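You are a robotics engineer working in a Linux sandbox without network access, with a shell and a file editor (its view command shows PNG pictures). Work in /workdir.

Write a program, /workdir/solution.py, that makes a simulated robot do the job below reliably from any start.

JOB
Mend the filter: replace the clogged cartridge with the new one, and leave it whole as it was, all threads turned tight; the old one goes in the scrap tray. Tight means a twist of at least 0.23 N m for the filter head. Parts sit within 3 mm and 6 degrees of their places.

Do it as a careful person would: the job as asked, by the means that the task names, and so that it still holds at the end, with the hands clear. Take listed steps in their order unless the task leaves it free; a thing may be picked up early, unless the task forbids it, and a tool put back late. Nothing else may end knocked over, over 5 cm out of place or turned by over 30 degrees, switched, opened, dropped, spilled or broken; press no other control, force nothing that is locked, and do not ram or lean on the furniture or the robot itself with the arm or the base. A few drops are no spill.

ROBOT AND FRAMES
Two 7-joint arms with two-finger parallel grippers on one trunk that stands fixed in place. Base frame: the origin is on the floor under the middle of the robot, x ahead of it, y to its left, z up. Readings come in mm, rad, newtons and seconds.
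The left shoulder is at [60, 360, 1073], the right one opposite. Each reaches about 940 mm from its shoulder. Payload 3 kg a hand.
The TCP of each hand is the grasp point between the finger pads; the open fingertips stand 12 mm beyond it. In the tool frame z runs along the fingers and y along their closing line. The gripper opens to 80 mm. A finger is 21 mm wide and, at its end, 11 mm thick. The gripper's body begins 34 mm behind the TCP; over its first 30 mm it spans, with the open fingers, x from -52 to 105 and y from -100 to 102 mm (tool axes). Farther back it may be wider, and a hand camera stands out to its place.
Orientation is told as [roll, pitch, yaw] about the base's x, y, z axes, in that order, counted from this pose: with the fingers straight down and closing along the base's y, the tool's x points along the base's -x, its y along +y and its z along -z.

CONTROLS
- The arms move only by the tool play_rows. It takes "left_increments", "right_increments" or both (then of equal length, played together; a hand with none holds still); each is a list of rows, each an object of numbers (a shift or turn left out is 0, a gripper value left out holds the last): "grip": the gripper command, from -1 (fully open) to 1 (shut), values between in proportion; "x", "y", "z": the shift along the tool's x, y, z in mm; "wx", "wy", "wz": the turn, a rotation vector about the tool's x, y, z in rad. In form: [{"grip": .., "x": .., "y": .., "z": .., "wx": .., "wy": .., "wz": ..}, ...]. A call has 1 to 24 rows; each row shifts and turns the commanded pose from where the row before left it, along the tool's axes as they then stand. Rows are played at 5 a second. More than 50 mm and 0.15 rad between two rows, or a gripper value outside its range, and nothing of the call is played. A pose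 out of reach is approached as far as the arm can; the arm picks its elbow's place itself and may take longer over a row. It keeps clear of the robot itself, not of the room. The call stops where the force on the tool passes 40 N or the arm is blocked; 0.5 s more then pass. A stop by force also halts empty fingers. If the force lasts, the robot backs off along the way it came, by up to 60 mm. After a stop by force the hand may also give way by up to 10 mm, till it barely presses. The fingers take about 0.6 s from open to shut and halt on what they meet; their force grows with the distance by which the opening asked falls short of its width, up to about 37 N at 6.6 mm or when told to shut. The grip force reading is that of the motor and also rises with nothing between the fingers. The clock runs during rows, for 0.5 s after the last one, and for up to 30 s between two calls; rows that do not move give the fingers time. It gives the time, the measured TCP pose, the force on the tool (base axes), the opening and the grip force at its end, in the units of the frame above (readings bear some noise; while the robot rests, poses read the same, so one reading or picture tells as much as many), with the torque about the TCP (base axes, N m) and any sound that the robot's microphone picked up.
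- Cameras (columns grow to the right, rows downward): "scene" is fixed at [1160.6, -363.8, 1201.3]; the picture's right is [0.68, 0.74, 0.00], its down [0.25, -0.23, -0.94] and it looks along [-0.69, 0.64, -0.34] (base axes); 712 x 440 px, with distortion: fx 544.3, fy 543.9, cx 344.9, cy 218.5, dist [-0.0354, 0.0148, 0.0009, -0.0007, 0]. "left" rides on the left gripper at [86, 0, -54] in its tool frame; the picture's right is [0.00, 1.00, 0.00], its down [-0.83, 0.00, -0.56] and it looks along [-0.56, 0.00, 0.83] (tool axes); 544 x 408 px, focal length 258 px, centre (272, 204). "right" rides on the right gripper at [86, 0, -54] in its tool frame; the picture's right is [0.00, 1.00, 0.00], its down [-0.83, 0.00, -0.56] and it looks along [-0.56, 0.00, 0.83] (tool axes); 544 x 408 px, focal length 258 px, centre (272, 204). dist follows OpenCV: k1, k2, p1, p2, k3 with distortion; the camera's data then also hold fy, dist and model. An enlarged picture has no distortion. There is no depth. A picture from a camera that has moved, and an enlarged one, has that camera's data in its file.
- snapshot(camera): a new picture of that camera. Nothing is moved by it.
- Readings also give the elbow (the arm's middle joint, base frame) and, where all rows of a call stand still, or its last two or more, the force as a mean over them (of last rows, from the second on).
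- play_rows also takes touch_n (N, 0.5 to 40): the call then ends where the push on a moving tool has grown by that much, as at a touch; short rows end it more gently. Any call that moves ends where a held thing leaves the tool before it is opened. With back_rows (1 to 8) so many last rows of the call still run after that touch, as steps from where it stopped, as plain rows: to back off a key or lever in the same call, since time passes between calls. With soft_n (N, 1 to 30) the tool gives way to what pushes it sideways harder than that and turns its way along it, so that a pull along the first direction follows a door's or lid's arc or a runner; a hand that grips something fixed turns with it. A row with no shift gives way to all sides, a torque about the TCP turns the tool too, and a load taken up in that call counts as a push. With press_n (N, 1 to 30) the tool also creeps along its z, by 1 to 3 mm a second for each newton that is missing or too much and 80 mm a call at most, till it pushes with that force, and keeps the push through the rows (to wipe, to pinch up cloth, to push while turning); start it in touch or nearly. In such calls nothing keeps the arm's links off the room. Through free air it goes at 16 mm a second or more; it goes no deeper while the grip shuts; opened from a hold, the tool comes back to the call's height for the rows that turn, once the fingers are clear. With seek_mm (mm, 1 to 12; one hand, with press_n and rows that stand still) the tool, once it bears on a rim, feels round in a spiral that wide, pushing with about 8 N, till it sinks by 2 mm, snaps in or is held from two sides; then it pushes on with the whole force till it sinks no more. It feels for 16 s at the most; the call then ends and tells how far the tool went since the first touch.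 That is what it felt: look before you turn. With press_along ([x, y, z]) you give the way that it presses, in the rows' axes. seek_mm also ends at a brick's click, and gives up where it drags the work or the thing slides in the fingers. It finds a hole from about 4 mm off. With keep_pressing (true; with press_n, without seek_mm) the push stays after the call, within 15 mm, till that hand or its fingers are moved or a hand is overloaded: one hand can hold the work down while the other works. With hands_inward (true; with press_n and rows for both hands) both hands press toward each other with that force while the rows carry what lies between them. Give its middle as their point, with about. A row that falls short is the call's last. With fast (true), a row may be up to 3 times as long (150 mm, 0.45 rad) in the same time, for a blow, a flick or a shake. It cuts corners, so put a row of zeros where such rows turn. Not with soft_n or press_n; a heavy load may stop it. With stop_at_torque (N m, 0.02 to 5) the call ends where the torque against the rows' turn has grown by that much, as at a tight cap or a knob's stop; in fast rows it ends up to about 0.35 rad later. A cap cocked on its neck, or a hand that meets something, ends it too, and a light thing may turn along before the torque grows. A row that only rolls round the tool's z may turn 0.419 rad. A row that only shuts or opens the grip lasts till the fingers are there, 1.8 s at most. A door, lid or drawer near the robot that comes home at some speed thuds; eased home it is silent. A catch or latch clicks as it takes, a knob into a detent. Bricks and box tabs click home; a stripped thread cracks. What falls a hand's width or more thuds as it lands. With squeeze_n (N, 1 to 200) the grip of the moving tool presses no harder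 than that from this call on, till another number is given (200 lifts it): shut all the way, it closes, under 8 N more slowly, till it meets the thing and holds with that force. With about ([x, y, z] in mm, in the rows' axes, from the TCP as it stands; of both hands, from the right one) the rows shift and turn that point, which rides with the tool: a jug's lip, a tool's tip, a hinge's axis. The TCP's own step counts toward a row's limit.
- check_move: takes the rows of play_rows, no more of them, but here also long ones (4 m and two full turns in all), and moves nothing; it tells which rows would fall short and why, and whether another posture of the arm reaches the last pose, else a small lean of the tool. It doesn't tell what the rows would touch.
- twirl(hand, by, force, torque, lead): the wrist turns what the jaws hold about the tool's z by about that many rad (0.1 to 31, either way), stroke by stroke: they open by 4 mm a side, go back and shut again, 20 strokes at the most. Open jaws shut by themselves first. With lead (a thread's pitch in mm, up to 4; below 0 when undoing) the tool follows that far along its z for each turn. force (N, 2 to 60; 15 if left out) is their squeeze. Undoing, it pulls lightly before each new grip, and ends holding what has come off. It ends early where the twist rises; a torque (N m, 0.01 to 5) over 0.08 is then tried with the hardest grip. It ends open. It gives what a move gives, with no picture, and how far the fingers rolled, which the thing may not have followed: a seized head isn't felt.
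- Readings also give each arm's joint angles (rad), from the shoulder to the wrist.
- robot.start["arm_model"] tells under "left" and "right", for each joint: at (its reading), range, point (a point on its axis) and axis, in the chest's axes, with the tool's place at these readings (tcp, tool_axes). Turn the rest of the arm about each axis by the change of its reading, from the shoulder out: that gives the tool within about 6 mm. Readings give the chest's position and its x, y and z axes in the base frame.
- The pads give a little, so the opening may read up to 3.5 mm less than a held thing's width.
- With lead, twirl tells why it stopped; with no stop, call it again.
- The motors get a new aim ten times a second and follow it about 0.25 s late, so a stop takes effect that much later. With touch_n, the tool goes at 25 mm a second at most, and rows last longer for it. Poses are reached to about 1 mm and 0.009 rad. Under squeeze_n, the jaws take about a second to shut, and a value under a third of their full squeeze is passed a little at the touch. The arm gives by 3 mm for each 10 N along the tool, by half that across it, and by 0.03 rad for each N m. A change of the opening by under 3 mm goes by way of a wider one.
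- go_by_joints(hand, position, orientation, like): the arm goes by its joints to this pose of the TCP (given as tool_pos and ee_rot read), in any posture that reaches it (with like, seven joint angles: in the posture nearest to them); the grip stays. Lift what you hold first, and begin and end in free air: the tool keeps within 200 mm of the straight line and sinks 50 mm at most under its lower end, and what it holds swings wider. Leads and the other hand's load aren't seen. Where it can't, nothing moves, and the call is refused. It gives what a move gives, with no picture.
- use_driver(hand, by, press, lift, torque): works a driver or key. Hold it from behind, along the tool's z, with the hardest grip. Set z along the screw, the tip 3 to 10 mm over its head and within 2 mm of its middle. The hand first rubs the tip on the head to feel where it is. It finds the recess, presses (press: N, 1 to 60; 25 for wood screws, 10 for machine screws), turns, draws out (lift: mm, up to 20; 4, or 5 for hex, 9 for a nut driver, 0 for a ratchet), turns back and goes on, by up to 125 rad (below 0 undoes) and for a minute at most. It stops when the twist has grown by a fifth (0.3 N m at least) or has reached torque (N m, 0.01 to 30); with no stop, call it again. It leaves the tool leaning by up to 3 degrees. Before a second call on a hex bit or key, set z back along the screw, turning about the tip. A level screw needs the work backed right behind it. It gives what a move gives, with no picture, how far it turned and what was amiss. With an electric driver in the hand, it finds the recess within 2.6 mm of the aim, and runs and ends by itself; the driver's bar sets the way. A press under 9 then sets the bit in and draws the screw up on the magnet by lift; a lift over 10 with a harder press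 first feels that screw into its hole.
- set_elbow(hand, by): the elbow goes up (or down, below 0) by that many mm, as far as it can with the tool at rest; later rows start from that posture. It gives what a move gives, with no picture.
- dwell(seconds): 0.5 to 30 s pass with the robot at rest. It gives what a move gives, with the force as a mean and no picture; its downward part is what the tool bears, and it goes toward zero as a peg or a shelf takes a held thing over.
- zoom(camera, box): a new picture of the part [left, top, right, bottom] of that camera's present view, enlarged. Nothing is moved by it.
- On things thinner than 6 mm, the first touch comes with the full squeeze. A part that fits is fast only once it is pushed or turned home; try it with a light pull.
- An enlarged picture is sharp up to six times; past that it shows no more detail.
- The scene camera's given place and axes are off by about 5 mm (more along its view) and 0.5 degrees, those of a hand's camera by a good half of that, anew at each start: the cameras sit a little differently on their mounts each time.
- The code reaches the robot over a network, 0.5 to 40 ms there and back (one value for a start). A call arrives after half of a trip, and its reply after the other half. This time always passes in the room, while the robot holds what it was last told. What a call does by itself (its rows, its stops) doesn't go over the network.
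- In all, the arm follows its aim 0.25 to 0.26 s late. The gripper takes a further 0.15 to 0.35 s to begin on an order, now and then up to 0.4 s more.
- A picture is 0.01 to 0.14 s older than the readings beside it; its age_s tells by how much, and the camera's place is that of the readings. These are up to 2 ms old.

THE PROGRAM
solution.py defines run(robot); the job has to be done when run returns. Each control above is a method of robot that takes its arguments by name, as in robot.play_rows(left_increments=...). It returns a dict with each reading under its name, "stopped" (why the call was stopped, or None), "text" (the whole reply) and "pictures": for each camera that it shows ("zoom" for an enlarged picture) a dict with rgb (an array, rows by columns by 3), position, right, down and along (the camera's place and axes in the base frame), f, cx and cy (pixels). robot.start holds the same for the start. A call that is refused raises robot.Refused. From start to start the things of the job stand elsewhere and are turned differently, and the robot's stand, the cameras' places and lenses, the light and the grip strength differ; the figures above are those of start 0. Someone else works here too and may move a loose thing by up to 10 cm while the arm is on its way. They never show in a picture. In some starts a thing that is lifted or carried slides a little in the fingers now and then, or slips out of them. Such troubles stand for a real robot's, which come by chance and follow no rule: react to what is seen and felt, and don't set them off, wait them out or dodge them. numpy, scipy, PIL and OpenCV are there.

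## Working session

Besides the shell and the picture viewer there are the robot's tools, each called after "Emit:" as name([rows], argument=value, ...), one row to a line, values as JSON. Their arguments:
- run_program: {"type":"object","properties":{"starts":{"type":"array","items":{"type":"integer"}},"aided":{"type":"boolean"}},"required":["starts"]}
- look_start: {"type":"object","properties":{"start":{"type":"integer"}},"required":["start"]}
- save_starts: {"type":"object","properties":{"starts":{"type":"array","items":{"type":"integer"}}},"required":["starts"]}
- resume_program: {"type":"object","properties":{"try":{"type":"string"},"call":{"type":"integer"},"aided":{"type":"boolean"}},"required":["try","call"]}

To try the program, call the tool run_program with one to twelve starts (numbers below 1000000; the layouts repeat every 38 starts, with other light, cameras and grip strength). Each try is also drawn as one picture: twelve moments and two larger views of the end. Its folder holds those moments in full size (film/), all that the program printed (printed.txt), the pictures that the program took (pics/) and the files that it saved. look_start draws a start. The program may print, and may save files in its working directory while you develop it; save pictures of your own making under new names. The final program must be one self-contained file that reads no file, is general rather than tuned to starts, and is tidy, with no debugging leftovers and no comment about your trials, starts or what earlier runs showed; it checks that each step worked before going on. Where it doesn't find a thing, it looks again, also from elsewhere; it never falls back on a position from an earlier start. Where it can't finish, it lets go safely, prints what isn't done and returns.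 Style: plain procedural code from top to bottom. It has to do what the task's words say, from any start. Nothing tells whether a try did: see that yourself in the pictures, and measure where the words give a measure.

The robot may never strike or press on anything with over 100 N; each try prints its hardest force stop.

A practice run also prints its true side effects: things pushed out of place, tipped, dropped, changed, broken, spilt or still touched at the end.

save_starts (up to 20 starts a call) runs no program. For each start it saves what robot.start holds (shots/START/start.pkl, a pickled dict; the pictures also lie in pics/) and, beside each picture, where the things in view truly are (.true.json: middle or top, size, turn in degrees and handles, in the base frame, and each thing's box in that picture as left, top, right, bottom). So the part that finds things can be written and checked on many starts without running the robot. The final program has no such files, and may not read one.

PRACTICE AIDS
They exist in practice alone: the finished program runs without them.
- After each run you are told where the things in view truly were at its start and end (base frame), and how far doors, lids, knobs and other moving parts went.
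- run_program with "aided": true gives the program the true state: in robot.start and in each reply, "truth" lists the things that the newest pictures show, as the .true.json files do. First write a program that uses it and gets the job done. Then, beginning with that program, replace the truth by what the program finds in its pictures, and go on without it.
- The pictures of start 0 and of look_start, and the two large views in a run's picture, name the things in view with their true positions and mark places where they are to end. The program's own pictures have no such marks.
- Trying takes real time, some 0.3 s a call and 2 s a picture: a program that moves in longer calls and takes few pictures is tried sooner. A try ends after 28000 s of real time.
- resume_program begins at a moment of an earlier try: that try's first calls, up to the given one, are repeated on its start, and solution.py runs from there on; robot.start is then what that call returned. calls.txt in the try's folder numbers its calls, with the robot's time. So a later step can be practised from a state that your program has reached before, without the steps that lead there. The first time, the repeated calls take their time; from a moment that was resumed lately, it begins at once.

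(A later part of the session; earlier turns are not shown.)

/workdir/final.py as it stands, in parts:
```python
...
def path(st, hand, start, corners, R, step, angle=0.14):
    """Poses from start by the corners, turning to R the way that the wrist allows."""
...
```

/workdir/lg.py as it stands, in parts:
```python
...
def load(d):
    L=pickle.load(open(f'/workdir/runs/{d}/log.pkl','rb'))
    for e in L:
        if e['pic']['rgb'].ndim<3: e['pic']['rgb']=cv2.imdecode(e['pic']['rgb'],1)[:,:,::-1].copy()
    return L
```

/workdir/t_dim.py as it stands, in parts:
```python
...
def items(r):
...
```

```bash
cd /workdir && cat > t_yaw.py <<'EOF'
import pickle,sys,numpy as np
for d in sys.argv[1:]:
    L=pickle.load(open(f'runs/{d}/log.pkl','rb')); print('==',d); last=None
    T={}
    for i,e in enumerate(L):
        for t in e['truth'] or []: T[t['name']]=t
        h,b=T.get('filter head'),T.get('filter bowl')
        if not h or not b: continue
        s=(h['yaw'],b['yaw'],round(h['centre'][2]))
        if s!=last:
            th=e['things']; az=lambda R: round(float(np.degrees(np.arctan2(R[1,0],R[0,0]))),1)
            print(i,round(e['clock']),e['caller'][-2:],'head',h['yaw'],h['centre'][2],'bowl',b['yaw'],'rel',(h['yaw']-b['yaw']+180)%360-180, {k:az(v[1]) for k,v in th.items() if k in('head','bowl','filter')})
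        last=s
EOF
python3 t_yaw.py 030_start39 030_start40 030_start49 030_start48 030_start47
```

```text
== 030_start39
0 9 ['calibrate', 'look_from'] head -71.0 879.0 bowl -71.0 rel 0.0 {'filter': 0.0}
20 123 ['shift', 'put'] head -71.0 893.0 bowl -71.0 rel 0.0 {'filter': -71.1}
21 130 ['shift', 'put'] head -71.0 879.0 bowl -71.0 rel 0.0 {'filter': -71.1}
28 300 ['unscrew', 'put'] head 16.0 904.0 bowl -70.0 rel 86.0 {'head': 16.2, 'bowl': -70.7}
29 307 ['unscrew', 'put'] head -3.0 831.0 bowl -70.0 rel 67.0 {'head': -3.3, 'bowl': -70.7}
30 316 ['unscrew', 'put'] head -3.0 814.0 bowl -70.0 rel 67.0 {'head': -3.3, 'bowl': -70.7}
40 413 ['shift', 'put'] head -3.0 814.0 bowl -73.0 rel 70.0 {'head': -3.2, 'bowl': -70.7}
44 438 ['shift', 'put'] head -72.0 934.0 bowl -73.0 rel 1.0 {'head': -72.2, 'bowl': -70.7}
45 450 ['shift', 'put'] head -73.0 887.0 bowl -73.0 rel 0.0 {'head': -72.6, 'bowl': -70.7}
48 475 ['screw_on', 'clamp'] head -72.0 887.0 bowl -73.0 rel 1.0 {'head': -72.5, 'bowl': -70.7}
49 681 ['shift', 'hover'] head -67.0 879.0 bowl -73.0 rel 6.0 {'filter': -67.7}
52 699 ['shift', 'put'] head -71.0 895.0 bowl -76.0 rel 5.0 {'filter': -70.5}
53 710 ['shift', 'put'] head -71.0 879.0 bowl -77.0 rel 6.0 {'filter': -71.0}
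== 030_start40
0 9 ['calibrate', 'look_from'] head -34.0 879.0 bowl -34.0 rel 0.0 {'filter': 0.0}
11 74 ['shift', 'put'] head -34.0 896.0 bowl -34.0 rel 0.0 {'filter': -34.2}
12 82 ['shift', 'put'] head -34.0 879.0 bowl -34.0 rel 0.0 {'filter': -34.2}
19 259 ['unscrew', 'put'] head -11.0 903.0 bowl -34.0 rel 23.0 {'head': -11.2, 'bowl': -33.4}
20 266 ['unscrew', 'put'] head -11.0 831.0 bowl -34.0 rel 23.0 {'head': -10.8, 'bowl': -33.4}
21 274 ['unscrew', 'put'] head -11.0 814.0 bowl -34.0 rel 23.0 {'head': -11.3, 'bowl': -33.4}
35 387 ['shift', 'put'] head -35.0 933.0 bowl -34.0 rel -1.0 {'head': -35.1, 'bowl': -33.4}
36 397 ['shift', 'put'] head -35.0 887.0 bowl -34.0 rel -1.0 {'head': -35.1, 'bowl': -33.4}
39 422 ['screw_on', 'clamp'] head -35.0 887.0 bowl -35.0 rel 0.0 {'head': -35.4, 'bowl': -33.4}
40 612 ['shift', 'hover'] head -29.0 879.0 bowl -35.0 rel 6.0 {'filter': -30.0}
43 625 ['run', 'advance'] head -33.0 879.0 bowl -38.0 rel 5.0 {'filter': -34.0}
44 625 ['run', 'advance'] head -33.0 879.0 bowl -39.0 rel 6.0 {'filter': -34.0}
51 654 ['shift', 'put'] head -34.0 896.0 bowl -40.0 rel 6.0 {'filter': -34.2}
52 662 ['shift', 'put'] head -34.0 879.0 bowl -40.0 rel 6.0 {'filter': -34.1}
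== 030_start49
0 10 ['calibrate', 'look_from'] head -53.0 879.0 bowl -53.0 rel 0.0 {'filter': 0.0}
11 69 ['run', 'advance'] head -51.0 882.0 bowl -51.0 rel 0.0 {'filter': -52.7}
12 69 ['run', 'advance'] head -51.0 883.0 bowl -51.0 rel 0.0 {'filter': -52.7}
13 75 ['find', 'look_from'] head -51.0 879.0 bowl -51.0 rel 0.0 {'filter': -52.7}
20 109 ['shift', 'put'] head -51.0 893.0 bowl -51.0 rel 0.0 {'filter': -50.5}
21 116 ['shift', 'put'] head -51.0 879.0 bowl -51.0 rel 0.0 {'filter': -50.5}
28 293 ['unscrew', 'put'] head -24.0 903.0 bowl -50.0 rel 26.0 {'head': -24.3, 'bowl': -50.4}
29 300 ['unscrew', 'put'] head -50.0 827.0 bowl -50.0 rel 0.0 {'head': -50.3, 'bowl': -50.4}
30 309 ['unscrew', 'put'] head -51.0 814.0 bowl -50.0 rel -1.0 {'head': -50.3, 'bowl': -50.4}
33 338 ['shift', 'put'] head -51.0 814.0 bowl -51.0 rel 0.0 {'head': -50.7, 'bowl': -50.4}
66 561 ['shift', 'put'] head -51.0 814.0 bowl -49.0 rel -2.0 {'head': -50.9, 'bowl': -50.4}
70 592 ['shift', 'put'] head -52.0 932.0 bowl -49.0 rel -3.0 {'head': -52.0, 'bowl': -50.4}
71 601 ['shift', 'put'] head -52.0 887.0 bowl -49.0 rel -3.0 {'head': -52.3, 'bowl': -50.4}
75 828 ['shift', 'hover'] head -52.0 879.0 bowl -48.0 rel -4.0 {'filter': -53.1}
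77 841 ['shift', 'put'] head -51.0 879.0 bowl -47.0 rel -4.0 {'filter': -51.1}
78 850 ['shift', 'put'] head -53.0 896.0 bowl -49.0 rel -4.0 {'filter': -53.0}
79 858 ['shift', 'put'] head -53.0 879.0 bowl -49.0 rel -4.0 {'filter': -52.5}
== 030_start48
0 10 ['calibrate', 'look_from'] head -137.0 879.0 bowl -137.0 rel 0.0 {'filter': 0.0}
12 74 ['shift', 'put'] head -137.0 896.0 bowl -137.0 rel 0.0 {'filter': 42.8}
13 81 ['shift', 'put'] head -137.0 879.0 bowl -137.0 rel 0.0 {'filter': 42.8}
20 259 ['unscrew', 'put'] head 18.0 904.0 bowl -136.0 rel 154.0 {'head': -161.6, 'bowl': 43.1}
21 269 ['unscrew', 'put'] head -137.0 830.0 bowl -136.0 rel -1.0 {'head': 43.4, 'bowl': 43.1}
22 276 ['unscrew', 'put'] head -137.0 814.0 bowl -136.0 rel -1.0 {'head': 42.9, 'bowl': 43.1}
35 391 ['run', 'advance'] head -141.0 814.0 bowl -136.0 rel -5.0 {'head': 42.4, 'bowl': 43.1}
45 450 ['shift', 'put'] head -142.0 814.0 bowl -136.0 rel -6.0 {'head': 38.2, 'bowl': 43.1}
46 454 ['run', 'advance'] head -147.0 814.0 bowl -136.0 rel -11.0 {'head': 39.4, 'bowl': 43.1}
56 512 ['shift', 'put'] head -148.0 814.0 bowl -136.0 rel -12.0 {'head': 32.1, 'bowl': 43.1}
57 518 ['shift', 'put'] head -139.0 933.0 bowl -136.0 rel -3.0 {'head': 41.6, 'bowl': 43.1}
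58 532 ['shift', 'put'] head -139.0 887.0 bowl -136.0 rel -3.0 {'head': 41.1, 'bowl': 43.1}
62 757 ['shift', 'hover'] head -135.0 879.0 bowl -136.0 rel 1.0 {'filter': 43.9}
65 770 ['shift', 'put'] head -137.0 895.0 bowl -138.0 rel 1.0 {'filter': 43.3}
66 780 ['shift', 'put'] head -137.0 879.0 bowl -138.0 rel 1.0 {'filter': 42.8}
== 030_start47
0 10 ['calibrate', 'look_from'] head -156.0 879.0 bowl -156.0 rel 0.0 {'filter': 0.0}
11 72 ['shift', 'put'] head -156.0 895.0 bowl -156.0 rel 0.0 {'filter': 24.2}
12 80 ['shift', 'put'] head -156.0 879.0 bowl -156.0 rel 0.0 {'filter': 24.2}
19 270 ['unscrew', 'put'] head 18.0 904.0 bowl -156.0 rel 174.0 {'head': -161.7, 'bowl': 24.3}
20 280 ['unscrew', 'put'] head -156.0 830.0 bowl -156.0 rel 0.0 {'head': 24.5, 'bowl': 24.3}
21 287 ['unscrew', 'put'] head -156.0 814.0 bowl -156.0 rel 0.0 {'head': 24.0, 'bowl': 24.3}
31 382 ['shift', 'put'] head -156.0 814.0 bowl -157.0 rel 1.0 {'head': 24.0, 'bowl': 24.3}
35 408 ['shift', 'put'] head -158.0 934.0 bowl -157.0 rel -1.0 {'head': 22.6, 'bowl': 24.3}
36 422 ['shift', 'put'] head -158.0 887.0 bowl -156.0 rel -2.0 {'head': 22.5, 'bowl': 24.3}
39 453 ['screw_on', 'clamp'] head -158.0 887.0 bowl -157.0 rel -1.0 {'head': 21.8, 'bowl': 24.3}
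40 636 ['shift', 'hover'] head -152.0 879.0 bowl -157.0 rel 5.0 {'filter': 27.3}
43 651 ['shift', 'put'] head -156.0 895.0 bowl -161.0 rel 5.0 {'filter': 24.4}
44 659 ['shift', 'put'] head -156.0 879.0 bowl -161.0 rel 5.0 {'filter': 24.0}
```

```bash
cd /workdir && cat > t_yaw2.py <<'EOF'
import pickle,sys,numpy as np,glob,os,re
for d in sorted(glob.glob('runs/*')):
    if not os.path.exists(d+'/log.pkl') or not os.path.exists(d+'/out.txt'): continue
    o=open(d+'/out.txt').read()
    if 'nip_up True' not in o: continue
    L=pickle.load(open(f'{d}/log.pkl','rb'))
    T={};pre=post=None
    for i,e in enumerate(L):
        for t in e['truth'] or []: T[t['name']]=t
        h,b=T.get('filter head'),T.get('filter bowl')
        if not h or not b: continue
        rel=(h['yaw']-b['yaw']+180)%360-180
        if 'screw_on' in e['caller']: pre=rel; post=None
        elif pre is not None and h['centre'][2]<881: post=rel
    a=re.findall(r'tighten_thread turned (\S+)',o); s=re.findall(r'seek .* turned (\S+)',o); z=re.findall(r'nip_up True T (\S+) turned (\S+)',o)
    print(d[5:],'true',pre,post,'gain',None if post is None or pre is None else post-pre,'| est',a,s,z)
EOF
python3 t_yaw2.py; grep -A45 "stop_at_torque" runs/030_start49/verbose.txt | tail -32 | cut -c1-250
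```

```text
019_start22 true 2.0 None gain None | est ['1.8', '2.1', '1.9'] ['4.8', '4.3', '2.8'] [('0.43', '5.6'), ('0.41', '7.4'), ('0.46', '5.5')]
019_start24 true 4.0 5.0 gain 1.0 | est ['2.0'] ['0.5'] [('0.42', '0.7')]
019_start26 true 2.0 2.0 gain 0.0 | est ['1.1'] ['1.1'] [('0.45', '-1.9')]
019_start27 true 2.0 4.0 gain 2.0 | est ['1.5'] ['1.1'] [('0.41', '2.4')]
030_start38 true -2.0 2.0 gain 4.0 | est ['-1.8'] ['-2.6'] [('0.41', '0.2')]
030_start39 true 1.0 6.0 gain 5.0 | est ['-2.0'] ['-2.3'] [('0.45', '3.0')]
030_start40 true 0.0 6.0 gain 6.0 | est ['-1.9'] ['-1.7'] [('0.41', '3.4')]
030_start41 true -3.0 4.0 gain 7.0 | est ['-1.7'] ['-0.7'] [('0.42', '5.6')]
030_start42 true 0.0 4.0 gain 4.0 | est ['-0.1'] ['-0.5'] [('0.41', '2.1')]
030_start43 true -2.0 3.0 gain 5.0 | est ['-0.9'] ['1.6'] [('0.42', '3.9')]
030_start44 true -1.0 4.0 gain 5.0 | est ['-2.0'] ['-3.9'] [('0.41', '1.6')]
030_start45 true 0.0 5.0 gain 5.0 | est ['0.7'] ['0.5'] [('0.42', '4.9')]
030_start46 true 0.0 4.0 gain 4.0 | est ['-2.9'] ['-2.7'] [('0.43', '-0.2')]
030_start47 true -1.0 5.0 gain 6.0 | est ['-3.6'] ['-3.2'] [('0.41', '3.0')]
030_start48 true -3.0 1.0 gain 4.0 | est ['-2.4'] ['-2.8'] [('0.41', '0.8')]
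030_start49 true -3.0 -4.0 gain -1.0 | est ['-2.1'] ['-2.8'] [('0.45', '-2.7')]
800.5 right 4 {'wz': 0.03}  | l [731.4, -103.8, 824.0] -0.028 F[-0.47, -0.51, -0.01] M[-0.24, 0.07, -0.36] w54.9 e[ 262.  114. 1147.] q7 -3.597 | r [734.9, -103.6, 903.5] 2.264 F[0.33, 0.15, 0.25] M[-0.01, 0.07, 0.39] w24.1 e[ 330. -309. 1251.] q7 -1
801.8 right 4 {'wz': 0.03}  | l [731.5, -103.8, 824.0] -0.03 F[-0.11, -0.86, 0.36] M[-0.17, -0.08, -0.31] w54.9 e[ 262.  114. 1147.] q7 -3.597 | r [734.9, -103.6, 903.5] 2.237 F[0.29, -0.09, 0.63] M[-0.06, 0.12, 0.39] w24.1 e[ 329. -306. 1250.] q7 -1
803.1 right 4 {'wz': 0.03}  | l [731.2, -103.9, 824.0] -0.038 F[-1.12, -0.43, 0.37] M[0.0, -0.17, -0.46] w54.9 e[ 260.  114. 1150.] q7 -3.597 | r [734.5, -103.8, 903.5] 2.215 F[0.94, 0.27, 0.29] M[0.03, 0.08, 0.43] w24.1 e[ 326. -307. 1254.] q7 -1.70
804.3 right 1 {}  | l [731.4, -103.4, 824.0] -0.017 F[-0.67, -0.18, 0.18] M[-0.05, 0.05, -0.01] w54.9 e[ 260.  114. 1147.] q7 -3.611 | r [734.5, -104.1, 903.5] 2.201 F[0.13, 0.18, -0.13] M[0.03, 0.0, 0.01] w40.2 e[ 326. -307. 1254.] q7 -1.689 
806.2 right 7 {'x': -0.07, 'y': -0.06, 'z': -65.0}  | l [731.5, -103.5, 824.0] -0.019 F[-0.03, 0.41, 0.16] M[-0.04, 0.05, -0.01] w54.9 e[ 260.  114. 1147.] q7 -3.611 | r [734.8, -104.3, 967.9] 2.203 F[-0.2, -0.1, 0.43] M[-0.02, 0.0, -0.02] w40.2 e[ 3
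807.3 right 1 {'grip': -1.0}  | l [731.5, -103.5, 824.0] -0.019 F[-0.1, 0.34, -0.18] M[-0.05, 0.07, 0.0] w54.9 e[ 260.  114. 1147.] q7 -3.611 | r [734.8, -104.3, 967.9] 2.203 F[-0.02, -0.32, 0.07] M[0.01, -0.02, -0.02] w80.1 e[ 315. -307. 1273.] q7 -
808.4 left 1 {'grip': -1.0}  | l [731.5, -103.5, 824.0] -0.021 F[-0.03, -0.06, -0.3] M[0.02, -0.02, 0.0] w80.0 e[ 260.  114. 1147.] q7 -3.611 | r [734.8, -104.3, 967.9] 2.203 F[-0.06, 0.14, -0.11] M[0.01, 0.01, 0.0] w80.1 e[ 315. -307. 1273.] q7 -1.7
810.5 left 8 {'x': 10.61, 'y': -0.69, 'z': -75.42}  | l [656.3, -103.2, 824.9] -0.019 F[-0.32, 0.51, -0.01] M[0.01, 0.0, -0.02] w80.0 e[ 219.  100. 1190.] q7 -3.519 | r [734.8, -104.3, 967.9] 2.203 F[0.01, 0.06, 0.24] M[0.0, -0.03, -0.04] w80.1 e[ 31
811.6 left 3 {'x': -25.5, 'y': -0.44, 'z': -29.8}  | l [628.4, -103.9, 853.6] -0.021 F[-0.82, 0.06, 0.57] M[-0.01, -0.01, -0.01] w80.0 e[ 199.  106. 1221.] q7 -3.527 | r [734.7, -104.3, 967.8] 2.203 F[0.22, 0.18, 0.18] M[-0.03, 0.0, -0.01] w80.1 e[ 3
814.1 left 10 {'x': -15.24, 'y': 183.07, 'z': -223.5}  | l [411.2, 82.2, 898.8] -0.009 F[-0.55, 0.81, 0.48] M[0.02, 0.01, 0.02] w80.0 e[ 110.  228. 1367.] q7 -3.309 | r [734.8, -104.4, 967.9] 2.201 F[0.47, -0.16, 0.14] M[-0.01, 0.04, 0.0] w80.1 e[ 31
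818.3 right 18 {'x': 296.64, 'y': 168.68, 'z': -152.95, 'wz': 2.2}  | l [411.5, 81.3, 898.8] -0.009 F[-0.27, -0.16, -0.15] M[0.0, 0.0, -0.02] w80.0 e[ 110.  228. 1367.] q7 -3.309 | r [400.2, -359.5, 1120.3] 0.003 F[-0.21, -0.45, -0.08] M[-0.04, -0.01
827.4 left 17 {'x': -452.81, 'y': -266.93, 'z': 205.05, 'wz': 0.92}  | l [731.1, -96.5, 974.4] -0.923 F[0.58, -0.3, 0.33] M[0.0, 0.0, -0.02] w80.0 e[ 318.  223. 1217.] q7 -0.274 
828.5 left 3 {'x': 0.35, 'y': -0.98, 'z': 2.8} {'touch_n': 8} | l [730.2, -97.6, 971.1] -0.93 F[-0.22, -0.37, 0.14] M[-0.03, 0.03, -0.03] w80.0 e[ 318.  223. 1217.] q7 -0.281 
830.0 left 1 {}  | l [730.3, -97.7, 971.2] -0.93 F[0.02, -0.18, -0.04] M[-0.01, 0.02, 0.01] w39.8 e[ 318.  223. 1217.] q7 -0.281 
831.3 left 4 {'x': 0.4, 'y': 1.13, 'z': 28.38, 'wz': -0.04}  | l [734.9, -101.7, 942.9] -0.89 F[0.0, -0.32, -0.34] M[-0.03, -0.02, -0.02] w39.8 e[ 323.  216. 1200.] q7 -0.239 
833.4 left 8 {'x': 6.57, 'y': -0.09, 'z': 28.56} {'touch_n': 6} | l [735.1, -103.1, 914.1] -0.89 F[-0.12, 0.18, 0.08] M[-0.01, 0.01, 0.03] w39.8 e[ 328.  213. 1187.] q7 -0.239 
834.5 left 3 {'x': 0.63, 'y': 0.6, 'z': 0.35}  | l [735.9, -102.6, 912.8] -0.892 F[0.32, -0.03, 0.04] M[0.0, 0.01, 0.0] w39.8 e[ 327.  216. 1189.] q7 -0.236 
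835.6 left 3 {'x': 0.42, 'y': -0.33, 'z': -0.94}  | l [734.7, -102.2, 913.0] -0.89 F[0.01, 0.22, -0.02] M[-0.04, 0.02, -0.02] w39.8 e[ 329.  217. 1190.] q7 -0.239 
836.7 left 3 {'x': -0.56, 'y': 0.34, 'z': -0.48}  | l [734.7, -101.8, 913.9] -0.89 F[-0.07, 0.06, 0.08] M[-0.01, 0.02, 0.0] w39.8 e[ 327.  216. 1188.] q7 -0.239 
837.9 left 3 {'x': -0.64, 'y': 0.09, 'z': 0.47}  | l [735.8, -102.5, 914.2] -0.899 F[-0.01, -0.05, 0.05] M[-0.02, 0.0, -0.01] w39.8 e[ 331.  214. 1191.] q7 -0.25 
839.8 left 12 {'x': 5.33, 'y': -0.31, 'z': 18.86, 'wz': -0.01} {'touch_n': 4} | l [736.5, -102.5, 905.5] -0.89 F[0.6, 0.8, 0.4] M[0.01, -0.01, 0.01] w39.7 e[ 330.  210. 1184.] q7 -0.241 stopped in row 7 (left hand): the force on the tool changed by a
841.1 left 1 {'grip': 1.0}  | l [736.2, -102.8, 905.8] -0.89 F[-0.44, -0.59, 0.67] M[-0.05, 0.05, -0.01] w24.3 e[ 330.  210. 1184.] q7 -0.241 
850.3 left 35 {'x': 188.76, 'y': 293.84, 'z': -64.73, 'wz': 0.03}  | l [845.1, 235.2, 922.3] -0.925 F[0.19, 0.13, -2.75] M[0.03, 0.03, -0.02] w24.3 e[ 355.  354. 1210.] q7 -0.791 
851.6 left 3 {'x': 0.26, 'y': 0.25, 'z': -0.07}  | l [845.2, 235.2, 922.3] -0.925 F[0.02, -0.3, -3.06] M[-0.03, -0.02, 0.0] w24.3 e[ 355.  354. 1210.] q7 -0.791 
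853.7 left 12 {'x': 7.38, 'y': 0.28, 'z': 27.74} {'touch_n': 4} | l [845.0, 236.4, 905.7] -0.916 F[0.6, 1.1, -2.4] M[0.04, 0.03, 0.01] w24.3 e[ 357.  356. 1206.] q7 -0.787 stopped in row 8 (left hand): the force on the tool changed by as much as was 
854.8 left 1 {}  | l [845.0, 236.4, 905.9] -0.916 F[-0.02, 0.09, -0.5] M[0.0, -0.01, 0.01] w40.0 e[ 357.  356. 1206.] q7 -0.787 
856.7 left 7 {'x': -8.1, 'y': -0.06, 'z': -65.0}  | l [839.9, 242.2, 969.2] -0.916 F[-0.23, 0.33, -0.3] M[0.0, -0.01, 0.01] w40.0 e[ 342.  360. 1232.] q7 -0.784 
857.8 left 1 {'grip': -1.0}  | l [839.9, 242.1, 969.2] -0.918 F[-0.03, -0.04, -0.04] M[0.0, 0.02, -0.04] w79.9 e[ 342.  360. 1232.] q7 -0.784 
860.1 left 8 {'x': -50.17, 'y': -183.01, 'z': -16.84, 'wz': -0.52}  | l [759.6, 71.0, 999.3] -0.396 F[0.0, -0.22, 0.08] M[0.01, 0.02, -0.05] w79.9 e[ 324.  266. 1241.] q7 0.049 
861.5 left 3 {'x': 1.34, 'y': -4.87, 'z': 4.0}  | l [756.3, 66.4, 994.1] -0.396 F[-0.41, 0.04, -0.13] M[-0.04, 0.01, -0.03] w79.9 e[ 322.  270. 1243.] q7 0.058 
863.6 left 7 {'x': -9.2, 'y': 185.16, 'z': -1.2, 'wz': -0.24}  | l [820.2, 242.3, 993.3] -0.161 F[0.09, 0.39, -0.01] M[-0.01, 0.01, -0.02] w79.9 e[ 346.  322. 1224.] q7 0.019 
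867.2 left 14 {'x': 428.26, 'y': 80.08, 'z': -127.73, 'wz': -0.16}  | l [396.6, 354.6, 1120.5] 0.003 F[-1.13, 0.23, 0.11] M[0.03, 0.0, 0.04] w79.9 e[ -83.  353. 1370.] q7 0.005 
```

```bash
cd /workdir && for s in 49 40 41; do echo == $s; awk '/stop_at_torque/{buf=""} {buf=buf"\n"$0} END{print buf}' runs/030_start$s/verbose.txt | grep "wz" | head -24 | python3 -c "
import sys,re
for l in sys.stdin:
    m=re.findall(r'\| ([lr]) \[([^]]*)\] (\S+) F\[[^]]*\] M\[([^]]*)\]',l)
    if len(m)==2: print(l[:34], [(h,y,M.split(',')[2]) for h,p,y,M in m])
"; done; grep -E "turned|seek" runs/019_start2[2467]/out.txt | cut -c1-170
```

```text
== 49
783.5 right 24 {'wz': 1.6} {'press [('l', '-0.025', ' 0.16'), ('r', '2.573', ' -0.18')]
784.9 right 4 {'wz': 0.03}  | l [7 [('l', '-0.026', ' -0.18'), ('r', '2.56', ' 0.15')]
786.2 right 4 {'wz': 0.03}  | l [7 [('l', '-0.023', ' -0.23'), ('r', '2.536', ' 0.2')]
787.5 right 4 {'wz': 0.03}  | l [7 [('l', '-0.021', ' -0.19'), ('r', '2.514', ' 0.19')]
788.8 right 4 {'wz': 0.03}  | l [7 [('l', '-0.021', ' -0.27'), ('r', '2.487', ' 0.27')]
790.1 right 4 {'wz': 0.03}  | l [7 [('l', '-0.016', ' -0.26'), ('r', '2.461', ' 0.26')]
791.4 right 4 {'wz': 0.03}  | l [7 [('l', '-0.023', ' -0.32'), ('r', '2.436', ' 0.3')]
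792.7 right 4 {'wz': 0.03}  | l [7 [('l', '-0.023', ' -0.33'), ('r', '2.414', ' 0.35')]
794.0 right 4 {'wz': 0.03}  | l [7 [('l', '-0.023', ' -0.31'), ('r', '2.391', ' 0.3')]
795.3 right 4 {'wz': 0.03}  | l [7 [('l', '-0.03', ' -0.3'), ('r', '2.365', ' 0.34')]
796.6 right 4 {'wz': 0.03}  | l [7 [('l', '-0.026', ' -0.29'), ('r', '2.339', ' 0.27')]
797.9 right 4 {'wz': 0.03}  | l [7 [('l', '-0.026', ' -0.38'), ('r', '2.314', ' 0.31')]
799.2 right 4 {'wz': 0.03}  | l [7 [('l', '-0.026', ' -0.41'), ('r', '2.288', ' 0.38')]
800.5 right 4 {'wz': 0.03}  | l [7 [('l', '-0.028', ' -0.36'), ('r', '2.264', ' 0.39')]
801.8 right 4 {'wz': 0.03}  | l [7 [('l', '-0.03', ' -0.31'), ('r', '2.237', ' 0.39')]
803.1 right 4 {'wz': 0.03}  | l [7 [('l', '-0.038', ' -0.46'), ('r', '2.215', ' 0.43')]
818.3 right 18 {'x': 296.64, 'y':  [('l', '-0.009', ' -0.02'), ('r', '0.003', ' -0.01')]
== 40
573.0 right 23 {'wz': 1.55} {'pres [('l', '-0.028', ' -0.1'), ('r', '-0.225', ' 0.14')]
574.4 right 4 {'wz': 0.03}  | l [5 [('l', '-0.017', ' -0.12'), ('r', '-0.253', ' 0.18')]
575.7 right 4 {'wz': 0.03}  | l [5 [('l', '-0.03', ' -0.18'), ('r', '-0.274', ' 0.17')]
577.0 right 4 {'wz': 0.03}  | l [5 [('l', '-0.018', ' -0.19'), ('r', '-0.3', ' 0.21')]
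578.4 right 4 {'wz': 0.03}  | l [5 [('l', '-0.007', ' -0.29'), ('r', '-0.325', ' 0.23')]
579.7 right 4 {'wz': 0.03}  | l [5 [('l', '-0.021', ' -0.23'), ('r', '-0.349', ' 0.24')]
581.0 right 4 {'wz': 0.03}  | l [5 [('l', '-0.013', ' -0.3'), ('r', '-0.375', ' 0.29')]
582.4 right 4 {'wz': 0.03}  | l [5 [('l', '-0.013', ' -0.32'), ('r', '-0.4', ' 0.28')]
583.7 right 4 {'wz': 0.03}  | l [5 [('l', '-0.018', ' -0.33'), ('r', '-0.422', ' 0.31')]
585.0 right 4 {'wz': 0.03}  | l [5 [('l', '-0.021', ' -0.35'), ('r', '-0.445', ' 0.35')]
586.4 right 4 {'wz': 0.03}  | l [5 [('l', '-0.032', ' -0.31'), ('r', '-0.473', ' 0.35')]
587.7 right 4 {'wz': 0.03}  | l [5 [('l', '-0.012', ' -0.37'), ('r', '-0.499', ' 0.4')]
589.0 right 4 {'wz': 0.03}  | l [5 [('l', '-0.023', ' -0.4'), ('r', '-0.524', ' 0.41')]
602.5 right 12 {'x': 35.01, 'y': - [('l', '0.03', ' 0.02'), ('r', '0.002', ' 0.02')]
== 41
649.8 left 24 {'wz': 1.6} {'press_ [('l', '-1.298', ' 0.13'), ('r', '-0.007', ' -0.14')]
651.1 left 4 {'wz': 0.03}  | l [58 [('l', '-1.326', ' 0.19'), ('r', '-0.009', ' -0.18')]
652.4 left 4 {'wz': 0.03}  | l [57 [('l', '-1.347', ' 0.21'), ('r', '-0.01', ' -0.22')]
653.7 left 4 {'wz': 0.03}  | l [58 [('l', '-1.378', ' 0.27'), ('r', '-0.01', ' -0.24')]
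655.0 left 4 {'wz': 0.03}  | l [57 [('l', '-1.398', ' 0.26'), ('r', '-0.009', ' -0.26')]
656.4 left 4 {'wz': 0.03}  | l [57 [('l', '-1.428', ' 0.23'), ('r', '-0.012', ' -0.24')]
657.7 left 4 {'wz': 0.03}  | l [57 [('l', '-1.445', ' 0.23'), ('r', '-0.012', ' -0.21')]
659.0 left 4 {'wz': 0.03}  | l [57 [('l', '-1.47', ' 0.28'), ('r', '-0.009', ' -0.28')]
660.3 left 4 {'wz': 0.03}  | l [57 [('l', '-1.498', ' 0.33'), ('r', '-0.009', ' -0.3')]
661.6 left 4 {'wz': 0.03}  | l [57 [('l', '-1.518', ' 0.39'), ('r', '-0.021', ' -0.41')]
662.9 left 4 {'wz': 0.03}  | l [57 [('l', '-1.548', ' 0.38'), ('r', '-0.028', ' -0.4')]
664.2 left 4 {'wz': 0.03}  | l [57 [('l', '-1.573', ' 0.44'), ('r', '-0.021', ' -0.39')]
678.1 left 14 {'x': 281.17, 'y': 3 [('l', '0.002', ' -0.02'), ('r', '-0.018', ' 0.0')]
runs/019_start22/out.txt: 284.5  undo_thread l [679.6  41.2 928.9] yaw 0.32 lean 0.01 w 24.1 turned 109 
runs/019_start22/out.txt: 477.8  tighten_thread turned 1.8 z 908.7
runs/019_start22/out.txt: 494.9   seek l [679.3  39.2 911.1] yaw -1.51 lean 0.00 w 24.1 turned 4.8
runs/019_start22/out.txt: 644.8   twist -1.60 True T -0.17 turned 20.7 z 901.2 
runs/019_start22/out.txt: 659.5   nip_up True T 0.43 turned 5.6 
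runs/019_start22/out.txt: 659.5  tighten_thread True elbows 432 torque 0.43 z 901.1 turned 5.6 
runs/019_start22/out.txt: 799.5  undo_thread l [677.5  43.1 929.7] yaw 0.31 lean 0.00 w 24.0 turned 109 
runs/019_start22/out.txt: 806.2  tighten_thread turned 2.1 z 909.0
runs/019_start22/out.txt: 823.4   seek l [679.5  38.9 910.9] yaw -1.52 lean 0.00 w 24.0 turned 4.3
runs/019_start22/out.txt: 978.0   twist -1.60 True T -0.18 turned 20.8 z 901.2 
runs/019_start22/out.txt: 991.5   nip_up True T 0.41 turned 7.4 
runs/019_start22/out.txt: 991.5  tighten_thread True elbows 416 torque 0.41 z 901.1 turned 7.4 
runs/019_start22/out.txt:1132.5  undo_thread l [679.   43.5 927.9] yaw 0.32 lean 0.00 w 24.3 turned 110 
runs/019_start22/out.txt:1139.2  tighten_thread turned 1.9 z 909.0
runs/019_start22/out.txt:1156.3   seek l [675.9  39.8 911.1] yaw -1.55 lean 0.01 w 24.3 turned 2.8
runs/019_start22/out.txt:1312.9   twist -1.60 True T -0.16 turned 20.6 z 901.3 
runs/019_start22/out.txt:1327.7   nip_up True T 0.46 turned 5.5 
runs/019_start22/out.txt:1327.7  tighten_thread True elbows 418 torque 0.46 z 901.1 turned 5.5 
runs/019_start24/out.txt: 268.0  undo_thread r [530.5 -91.5 928.3] yaw 2.86 lean 0.00 w 24.2 turned 91 
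runs/019_start24/out.txt: 440.3  tighten_thread turned 2.0 z 908.6
runs/019_start24/out.txt: 457.2   seek r [534.4 -93.5 911.3] yaw 1.28 lean 0.02 w 23.7 turned 0.5
runs/019_start24/out.txt: 603.7   twist -1.60 True T -0.14 turned 18.5 z 901.2 
runs/019_start24/out.txt: 620.9   nip_up True T 0.42 turned 0.7 
runs/019_start24/out.txt: 620.9  tighten_thread True elbows 404 torque 0.42 z 901.1 turned 0.7 
runs/019_start26/out.txt: 266.3  undo_thread r [635.4 -40.4 928.1] yaw 2.85 lean 0.00 w 23.9 turned 47 
runs/019_start26/out.txt: 435.1  tighten_thread turned 1.1 z 908.6
runs/019_start26/out.txt: 442.9   seek r [634.8 -45.7 911.1] yaw 2.05 lean 0.01 w 23.8 turned 1.1
runs/019_start26/out.txt: 589.2   twist -1.60 True T -0.18 turned 20.1 z 901.2 
runs/019_start26/out.txt: 610.4   nip_up True T 0.45 turned -1.9 
runs/019_start26/out.txt: 610.4  tighten_thread True elbows 420 torque 0.45 z 901.1 turned -1.9 
runs/019_start27/out.txt: 271.5  undo_thread r [631.4 117.3 928.7] yaw 3.04 lean 0.01 w 23.8 turned 90 
runs/019_start27/out.txt: 454.0  tighten_thread turned 1.5 z 908.7
runs/019_start27/out.txt: 471.1   seek r [628.3 113.  911.2] yaw 1.48 lean 0.01 w 24.2 turned 1.1
runs/019_start27/out.txt: 616.7   twist -1.60 True T -0.15 turned 21.8 z 901.4 
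runs/019_start27/out.txt: 635.4   nip_up True T 0.41 turned 2.4 
runs/019_start27/out.txt: 635.4  tighten_thread True elbows 360 torque 0.41 z 901.4 turned 2.4 
```

```bash
cd /workdir && grep -B14 -A8 '!!' runs/030_start41/out.txt | cut -c1-250; echo; grep -B8 -A32 'felt where' runs/030_start48/out.txt | cut -c1-250; cat runs/030_start46/printed.txt; grep -n "AT " runs/030_start46/out.txt | cut -c1-250
```

```text
 321.4   locate #[25] tray [682.7 -87.5 792.5] err [-2.3  2.5  0.5] dyaw -0.7 tilt 0/0 [0.78] 
 328.1   release l [682.9 -87.5 873.3] yaw -0.68 lean 0.01 w 41.0 ['old [682.8 -87.6 834.1]']
 332.2   locate #[26] old [682.4 -87.5 834. ] err [-0.6  1.5 -0. ] tilt 0/0 [1.0] 
 332.2  shift new in_the_bowl
 339.1   locate #[27] new [692.1  43.5 830. ] err [ 0.1  1.5 -0. ] tilt 0/0 [0.97] 
 349.4   seize new l [692.3  44.1 867.3] yaw -0.39 lean 0.00 w 40.9 dz -1.7 
 349.4   route to [582.2 100.8 872.3] n 12 z [12, 12, 97, 97] 
 355.0   slide #30 new [583.1 101.4 934.1] err [0.1 0.4 0.1] tilt 0/0 True True [0.2 0.2 0.1] [ 0.   1.2 -0.1] 
 355.0   locate #[30] bowl [581.  101.9 819. ] err [-1.   0.9 -0. ] tilt 0/0 [0.51] 
 364.4   release l [579.7 100.4 872.3] yaw -0.39 lean 0.01 w 40.9 ['new [580.  100.5 835. ]']
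 368.5   locate #[31] new [580.  101.1 835. ] err [ 0.   1.1 -0. ] tilt 0/0 [0.96] 
 368.5   locate #[31] bowl [579.  102.3 819. ] err [-2.   1.3 -0. ] tilt 0/0 [0.58] 
 368.5  shift head on_the_bowl
 376.4   locate #[32] head [625.1 199.6 836. ] err [0.1 1.6 0. ] dyaw -0.1 tilt 0/0 [0.86] 
 386.1   !! seize Trouble("the filter head isn't felt where it was seen")
 386.1  AT l [625.1 199.7 829. ] yaw -1.68 lean 0.01 w 39.9 #34 bowl [581.0, 101.0, 819.0] y-95.0 t0 | new [580.0, 100.0, 835.0] y-28.0 t0 | head [631.0, 276.0, 814.0] y-96.0 t0 | tray [685.0, -90.0, 792.0] y-3.0 t0 | old [683.0, -89.0, 834.0] y-89.0
 386.1  let_go 
 391.4  look_over 
 394.6   locate #[36] head NOT FOUND [0.04] 
 398.0   locate #[36, 37] head [631.  278.3 836. ] err [ 0.   2.3 -0. ] dyaw -0.4 tilt 0/0 [0.01, 0.7, 0.71, 0.19, 0.24, 0.5, 0.42, 0.04, 0.07, 0.1, 0.04, 0.08, 0.09, 0.18, 0.19, 0.09, 0.14, 0.19, 0.2, 0.32, 0.13] [4s]
 408.5   locate #[38] tray [683.  -91.  792.5] err [-2.  -1.   0.5] dyaw 0.4 tilt 0/0 [0.97] 
 414.5   locate #[39] new [579.4 101.1 835. ] err [-0.6  1.1 -0. ] tilt 0/0 [1.0] 
 415.8   locate #[40] bowl [579.  101.9 819. ] err [-2.   0.9 -0. ] tilt 0/0 [0.4] 

 344.9   route to [685.3  40.4 874.4] n 16 z [12, 12, 12, 18, 97, 97] 
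 352.4   slide #31 new [685.   40.3 932.3] err [-2.  -0.7  0.3] tilt 0/0 True True [ 0.1 -1.   0.3] [ 0.5  0.5 -0.6] 
 352.4   locate #[31] bowl [682.2  38.8 818.9] err [-2.8 -2.2 -0.1] tilt 0/0 [0.32, 0.29] 
 364.0   release r [682.4  39.7 874.4] yaw 0.39 lean 0.65 w 40.6 ['new [682.5  39.8 834.9]']
 368.6   locate #[32] new [683.2  40.5 834.9] err [-0.8 -0.5 -0.1] tilt 0/0 [0.92] 
 368.6   locate #[32] bowl [681.6  38.  818.9] err [-3.4 -3.  -0.1] tilt 0/0 <<<< [0.54] 
 368.6  shift head on_the_bowl
 381.5   locate #[33] head [757.8 119.6 835.9] err [ 0.8  0.6 -0.1] dyaw -0.6 tilt 0/0 [0.86] 
 391.1   !! seize Trouble("the filter head isn't felt where it was seen")
 391.1  AT l [758.5 119.4 829.7] yaw -2.40 lean 0.00 w 40.2 #35 bowl [685.0, 41.0, 819.0] y-136.0 t0 | new [684.0, 41.0, 835.0] y103.0 t0 | head [779.0, 28.0, 814.0] y-141.0 t0 | tray [760.0, -215.0, 792.0] y0.0 t0 | old [762.0, -216.0, 834.0] y-134.
 391.1  let_go 
 396.5  look_over 
 400.4   locate #[37] head NOT FOUND [0.0] 
 403.8   locate #[37, 38] head [779.5  27.4 835.9] err [ 0.5 -0.6 -0.1] dyaw 1.5 tilt 0/0 [0.0, 0.87, 0.87, 0.87, 0.87, 0.48, 0.14, 0.09, 0.04, 0.17, 0.1, 0.22, 0.11, 0.22, 0.24, 0.18, 0.15, 0.2, 0.18, 0.49, 0.43, 0.19] [4s]
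 414.6   locate #[39] tray [ 757.3 -217.8  792.4] err [-2.7 -2.8  0.4] dyaw 0.1 tilt 0/0 [0.89] 
 421.2   locate #[40] new [684.3  41.  834.9] err [ 0.3 -0.  -0.1] tilt 0/0 [1.0] 
 422.5   locate #[41] bowl [684.9  40.3 818.9] err [-0.1 -0.7 -0.1] tilt 0/0 [0.46] 
 429.1   locate #[42] old [ 760.5 -216.2  833.9] err [-1.5 -0.2 -0.1] tilt 0/0 [1.0] 
 429.1  shift head on_the_bowl
 440.0   locate #[43] head [780.1  27.6 835.9] err [ 1.1 -0.4 -0.1] dyaw -0.6 tilt 0/0 [0.89] 
 450.4   seize head l [780.7  28.2 838.2] yaw 0.67 lean 0.01 w 23.9 dz 0.0 
 450.4   route to [685.5  40.9 911.2] n 9 z [-47, 46, 46] 
 453.8   !! shift Trouble('a part slipped out of the fingers')
 453.8  AT l [765.3  33.7 898.8] yaw 0.69 lean 0.01 w 0.0 #46 bowl [685.0, 41.0, 819.0] y-136.0 t0 | new [684.0, 41.0, 835.0] y103.0 t0 | head [777.0, 31.0, 814.0] y-147.0 t0 | tray [760.0, -215.0, 792.0] y0.0 t0 | old [762.0, -216.0, 834.0] y-134.0 
 453.8  let_go 
 458.6  look_over 
 461.3   locate #[48] head NOT FOUND [0.0] 
 464.8   locate #[48, 49] head [777.   31.4 835.9] err [ 0.   0.4 -0.1] dyaw -0.9 tilt 0/0 [0.0, 0.89, 0.89, 0.9, 0.18, 0.43, 0.9, 0.18, 0.12, 0.19, 0.14, 0.18, 0.19, 0.19, 0.19, 0.19, 0.07, 0.11, 0.2, 0.33, 0.31] [4s]
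 475.9   locate #[50] tray [ 756.8 -217.2  792.4] err [-3.2 -2.2  0.4] dyaw -0.3 tilt 0/0 [0.89] 
 482.6   locate #[51] new [684.4  41.  834.9] err [ 0.4 -0.  -0.1] tilt 0/0 [1.0] 
 483.9   locate #[52] bowl [684.7  40.5 818.9] err [-0.3 -0.5 -0.1] tilt 0/0 [0.49] 
 490.6   locate #[53] old [ 760.2 -216.1  833.9] err [-1.8 -0.1 -0.1] tilt 0/0 [1.0] 
 490.6  shift head on_the_bowl
 501.3   locate #[54] head [777.2  30.8 835.9] err [ 0.2 -0.2 -0.1] dyaw -0.5 tilt 0/0 [0.86] 
 512.5   seize head l [777.1  30.2 838.2] yaw 0.56 lean 0.00 w 23.8 dz 0.0 
 512.5   route to [684.4  40.2 911.2] n 9 z [-47, 46, 46] 
 518.0   slide #57 head [685.   40.5 954.9] err [-0.   0.4 -0.1] dyaw 0.6 tilt 0/0 True True [-0.7 -0.2  0.8] [-0.2 -0.6  0. ] 
 518.0   locate #[57] bowl [685.   39.5 818.9] err [ 0.  -1.5 -0.1] tilt 0/0 [0.52] 
 526.9   release l [684.9  39.4 911.1] yaw 0.72 lean 0.01 w 23.8 ['head [685.2  39.7 908.8]']
 531.5   locate #[58] head [686.2  40.1 908.4] err [ 0.2  0.  -0.6] dyaw -0.1 tilt 0/0 [0.86] 
 531.5  clamp head
Trouble: the filter head isn't where it was put
29: 291.3  AT r [711.3  21.4 908. ] yaw 0.53 lean 0.06 w 79.8 #24 bowl [579.0, 148.0, 819.0] y-170.0 t0 | new [609.0, 49.0, 830.0] y85.0 t0 | head [719.0, 19.0, 814.0] y-147.0 t0 | tray [660.0, -65.0, 792.0] y0.0 t0 | old [580.0, 148.0, 835.0] y-170.
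```

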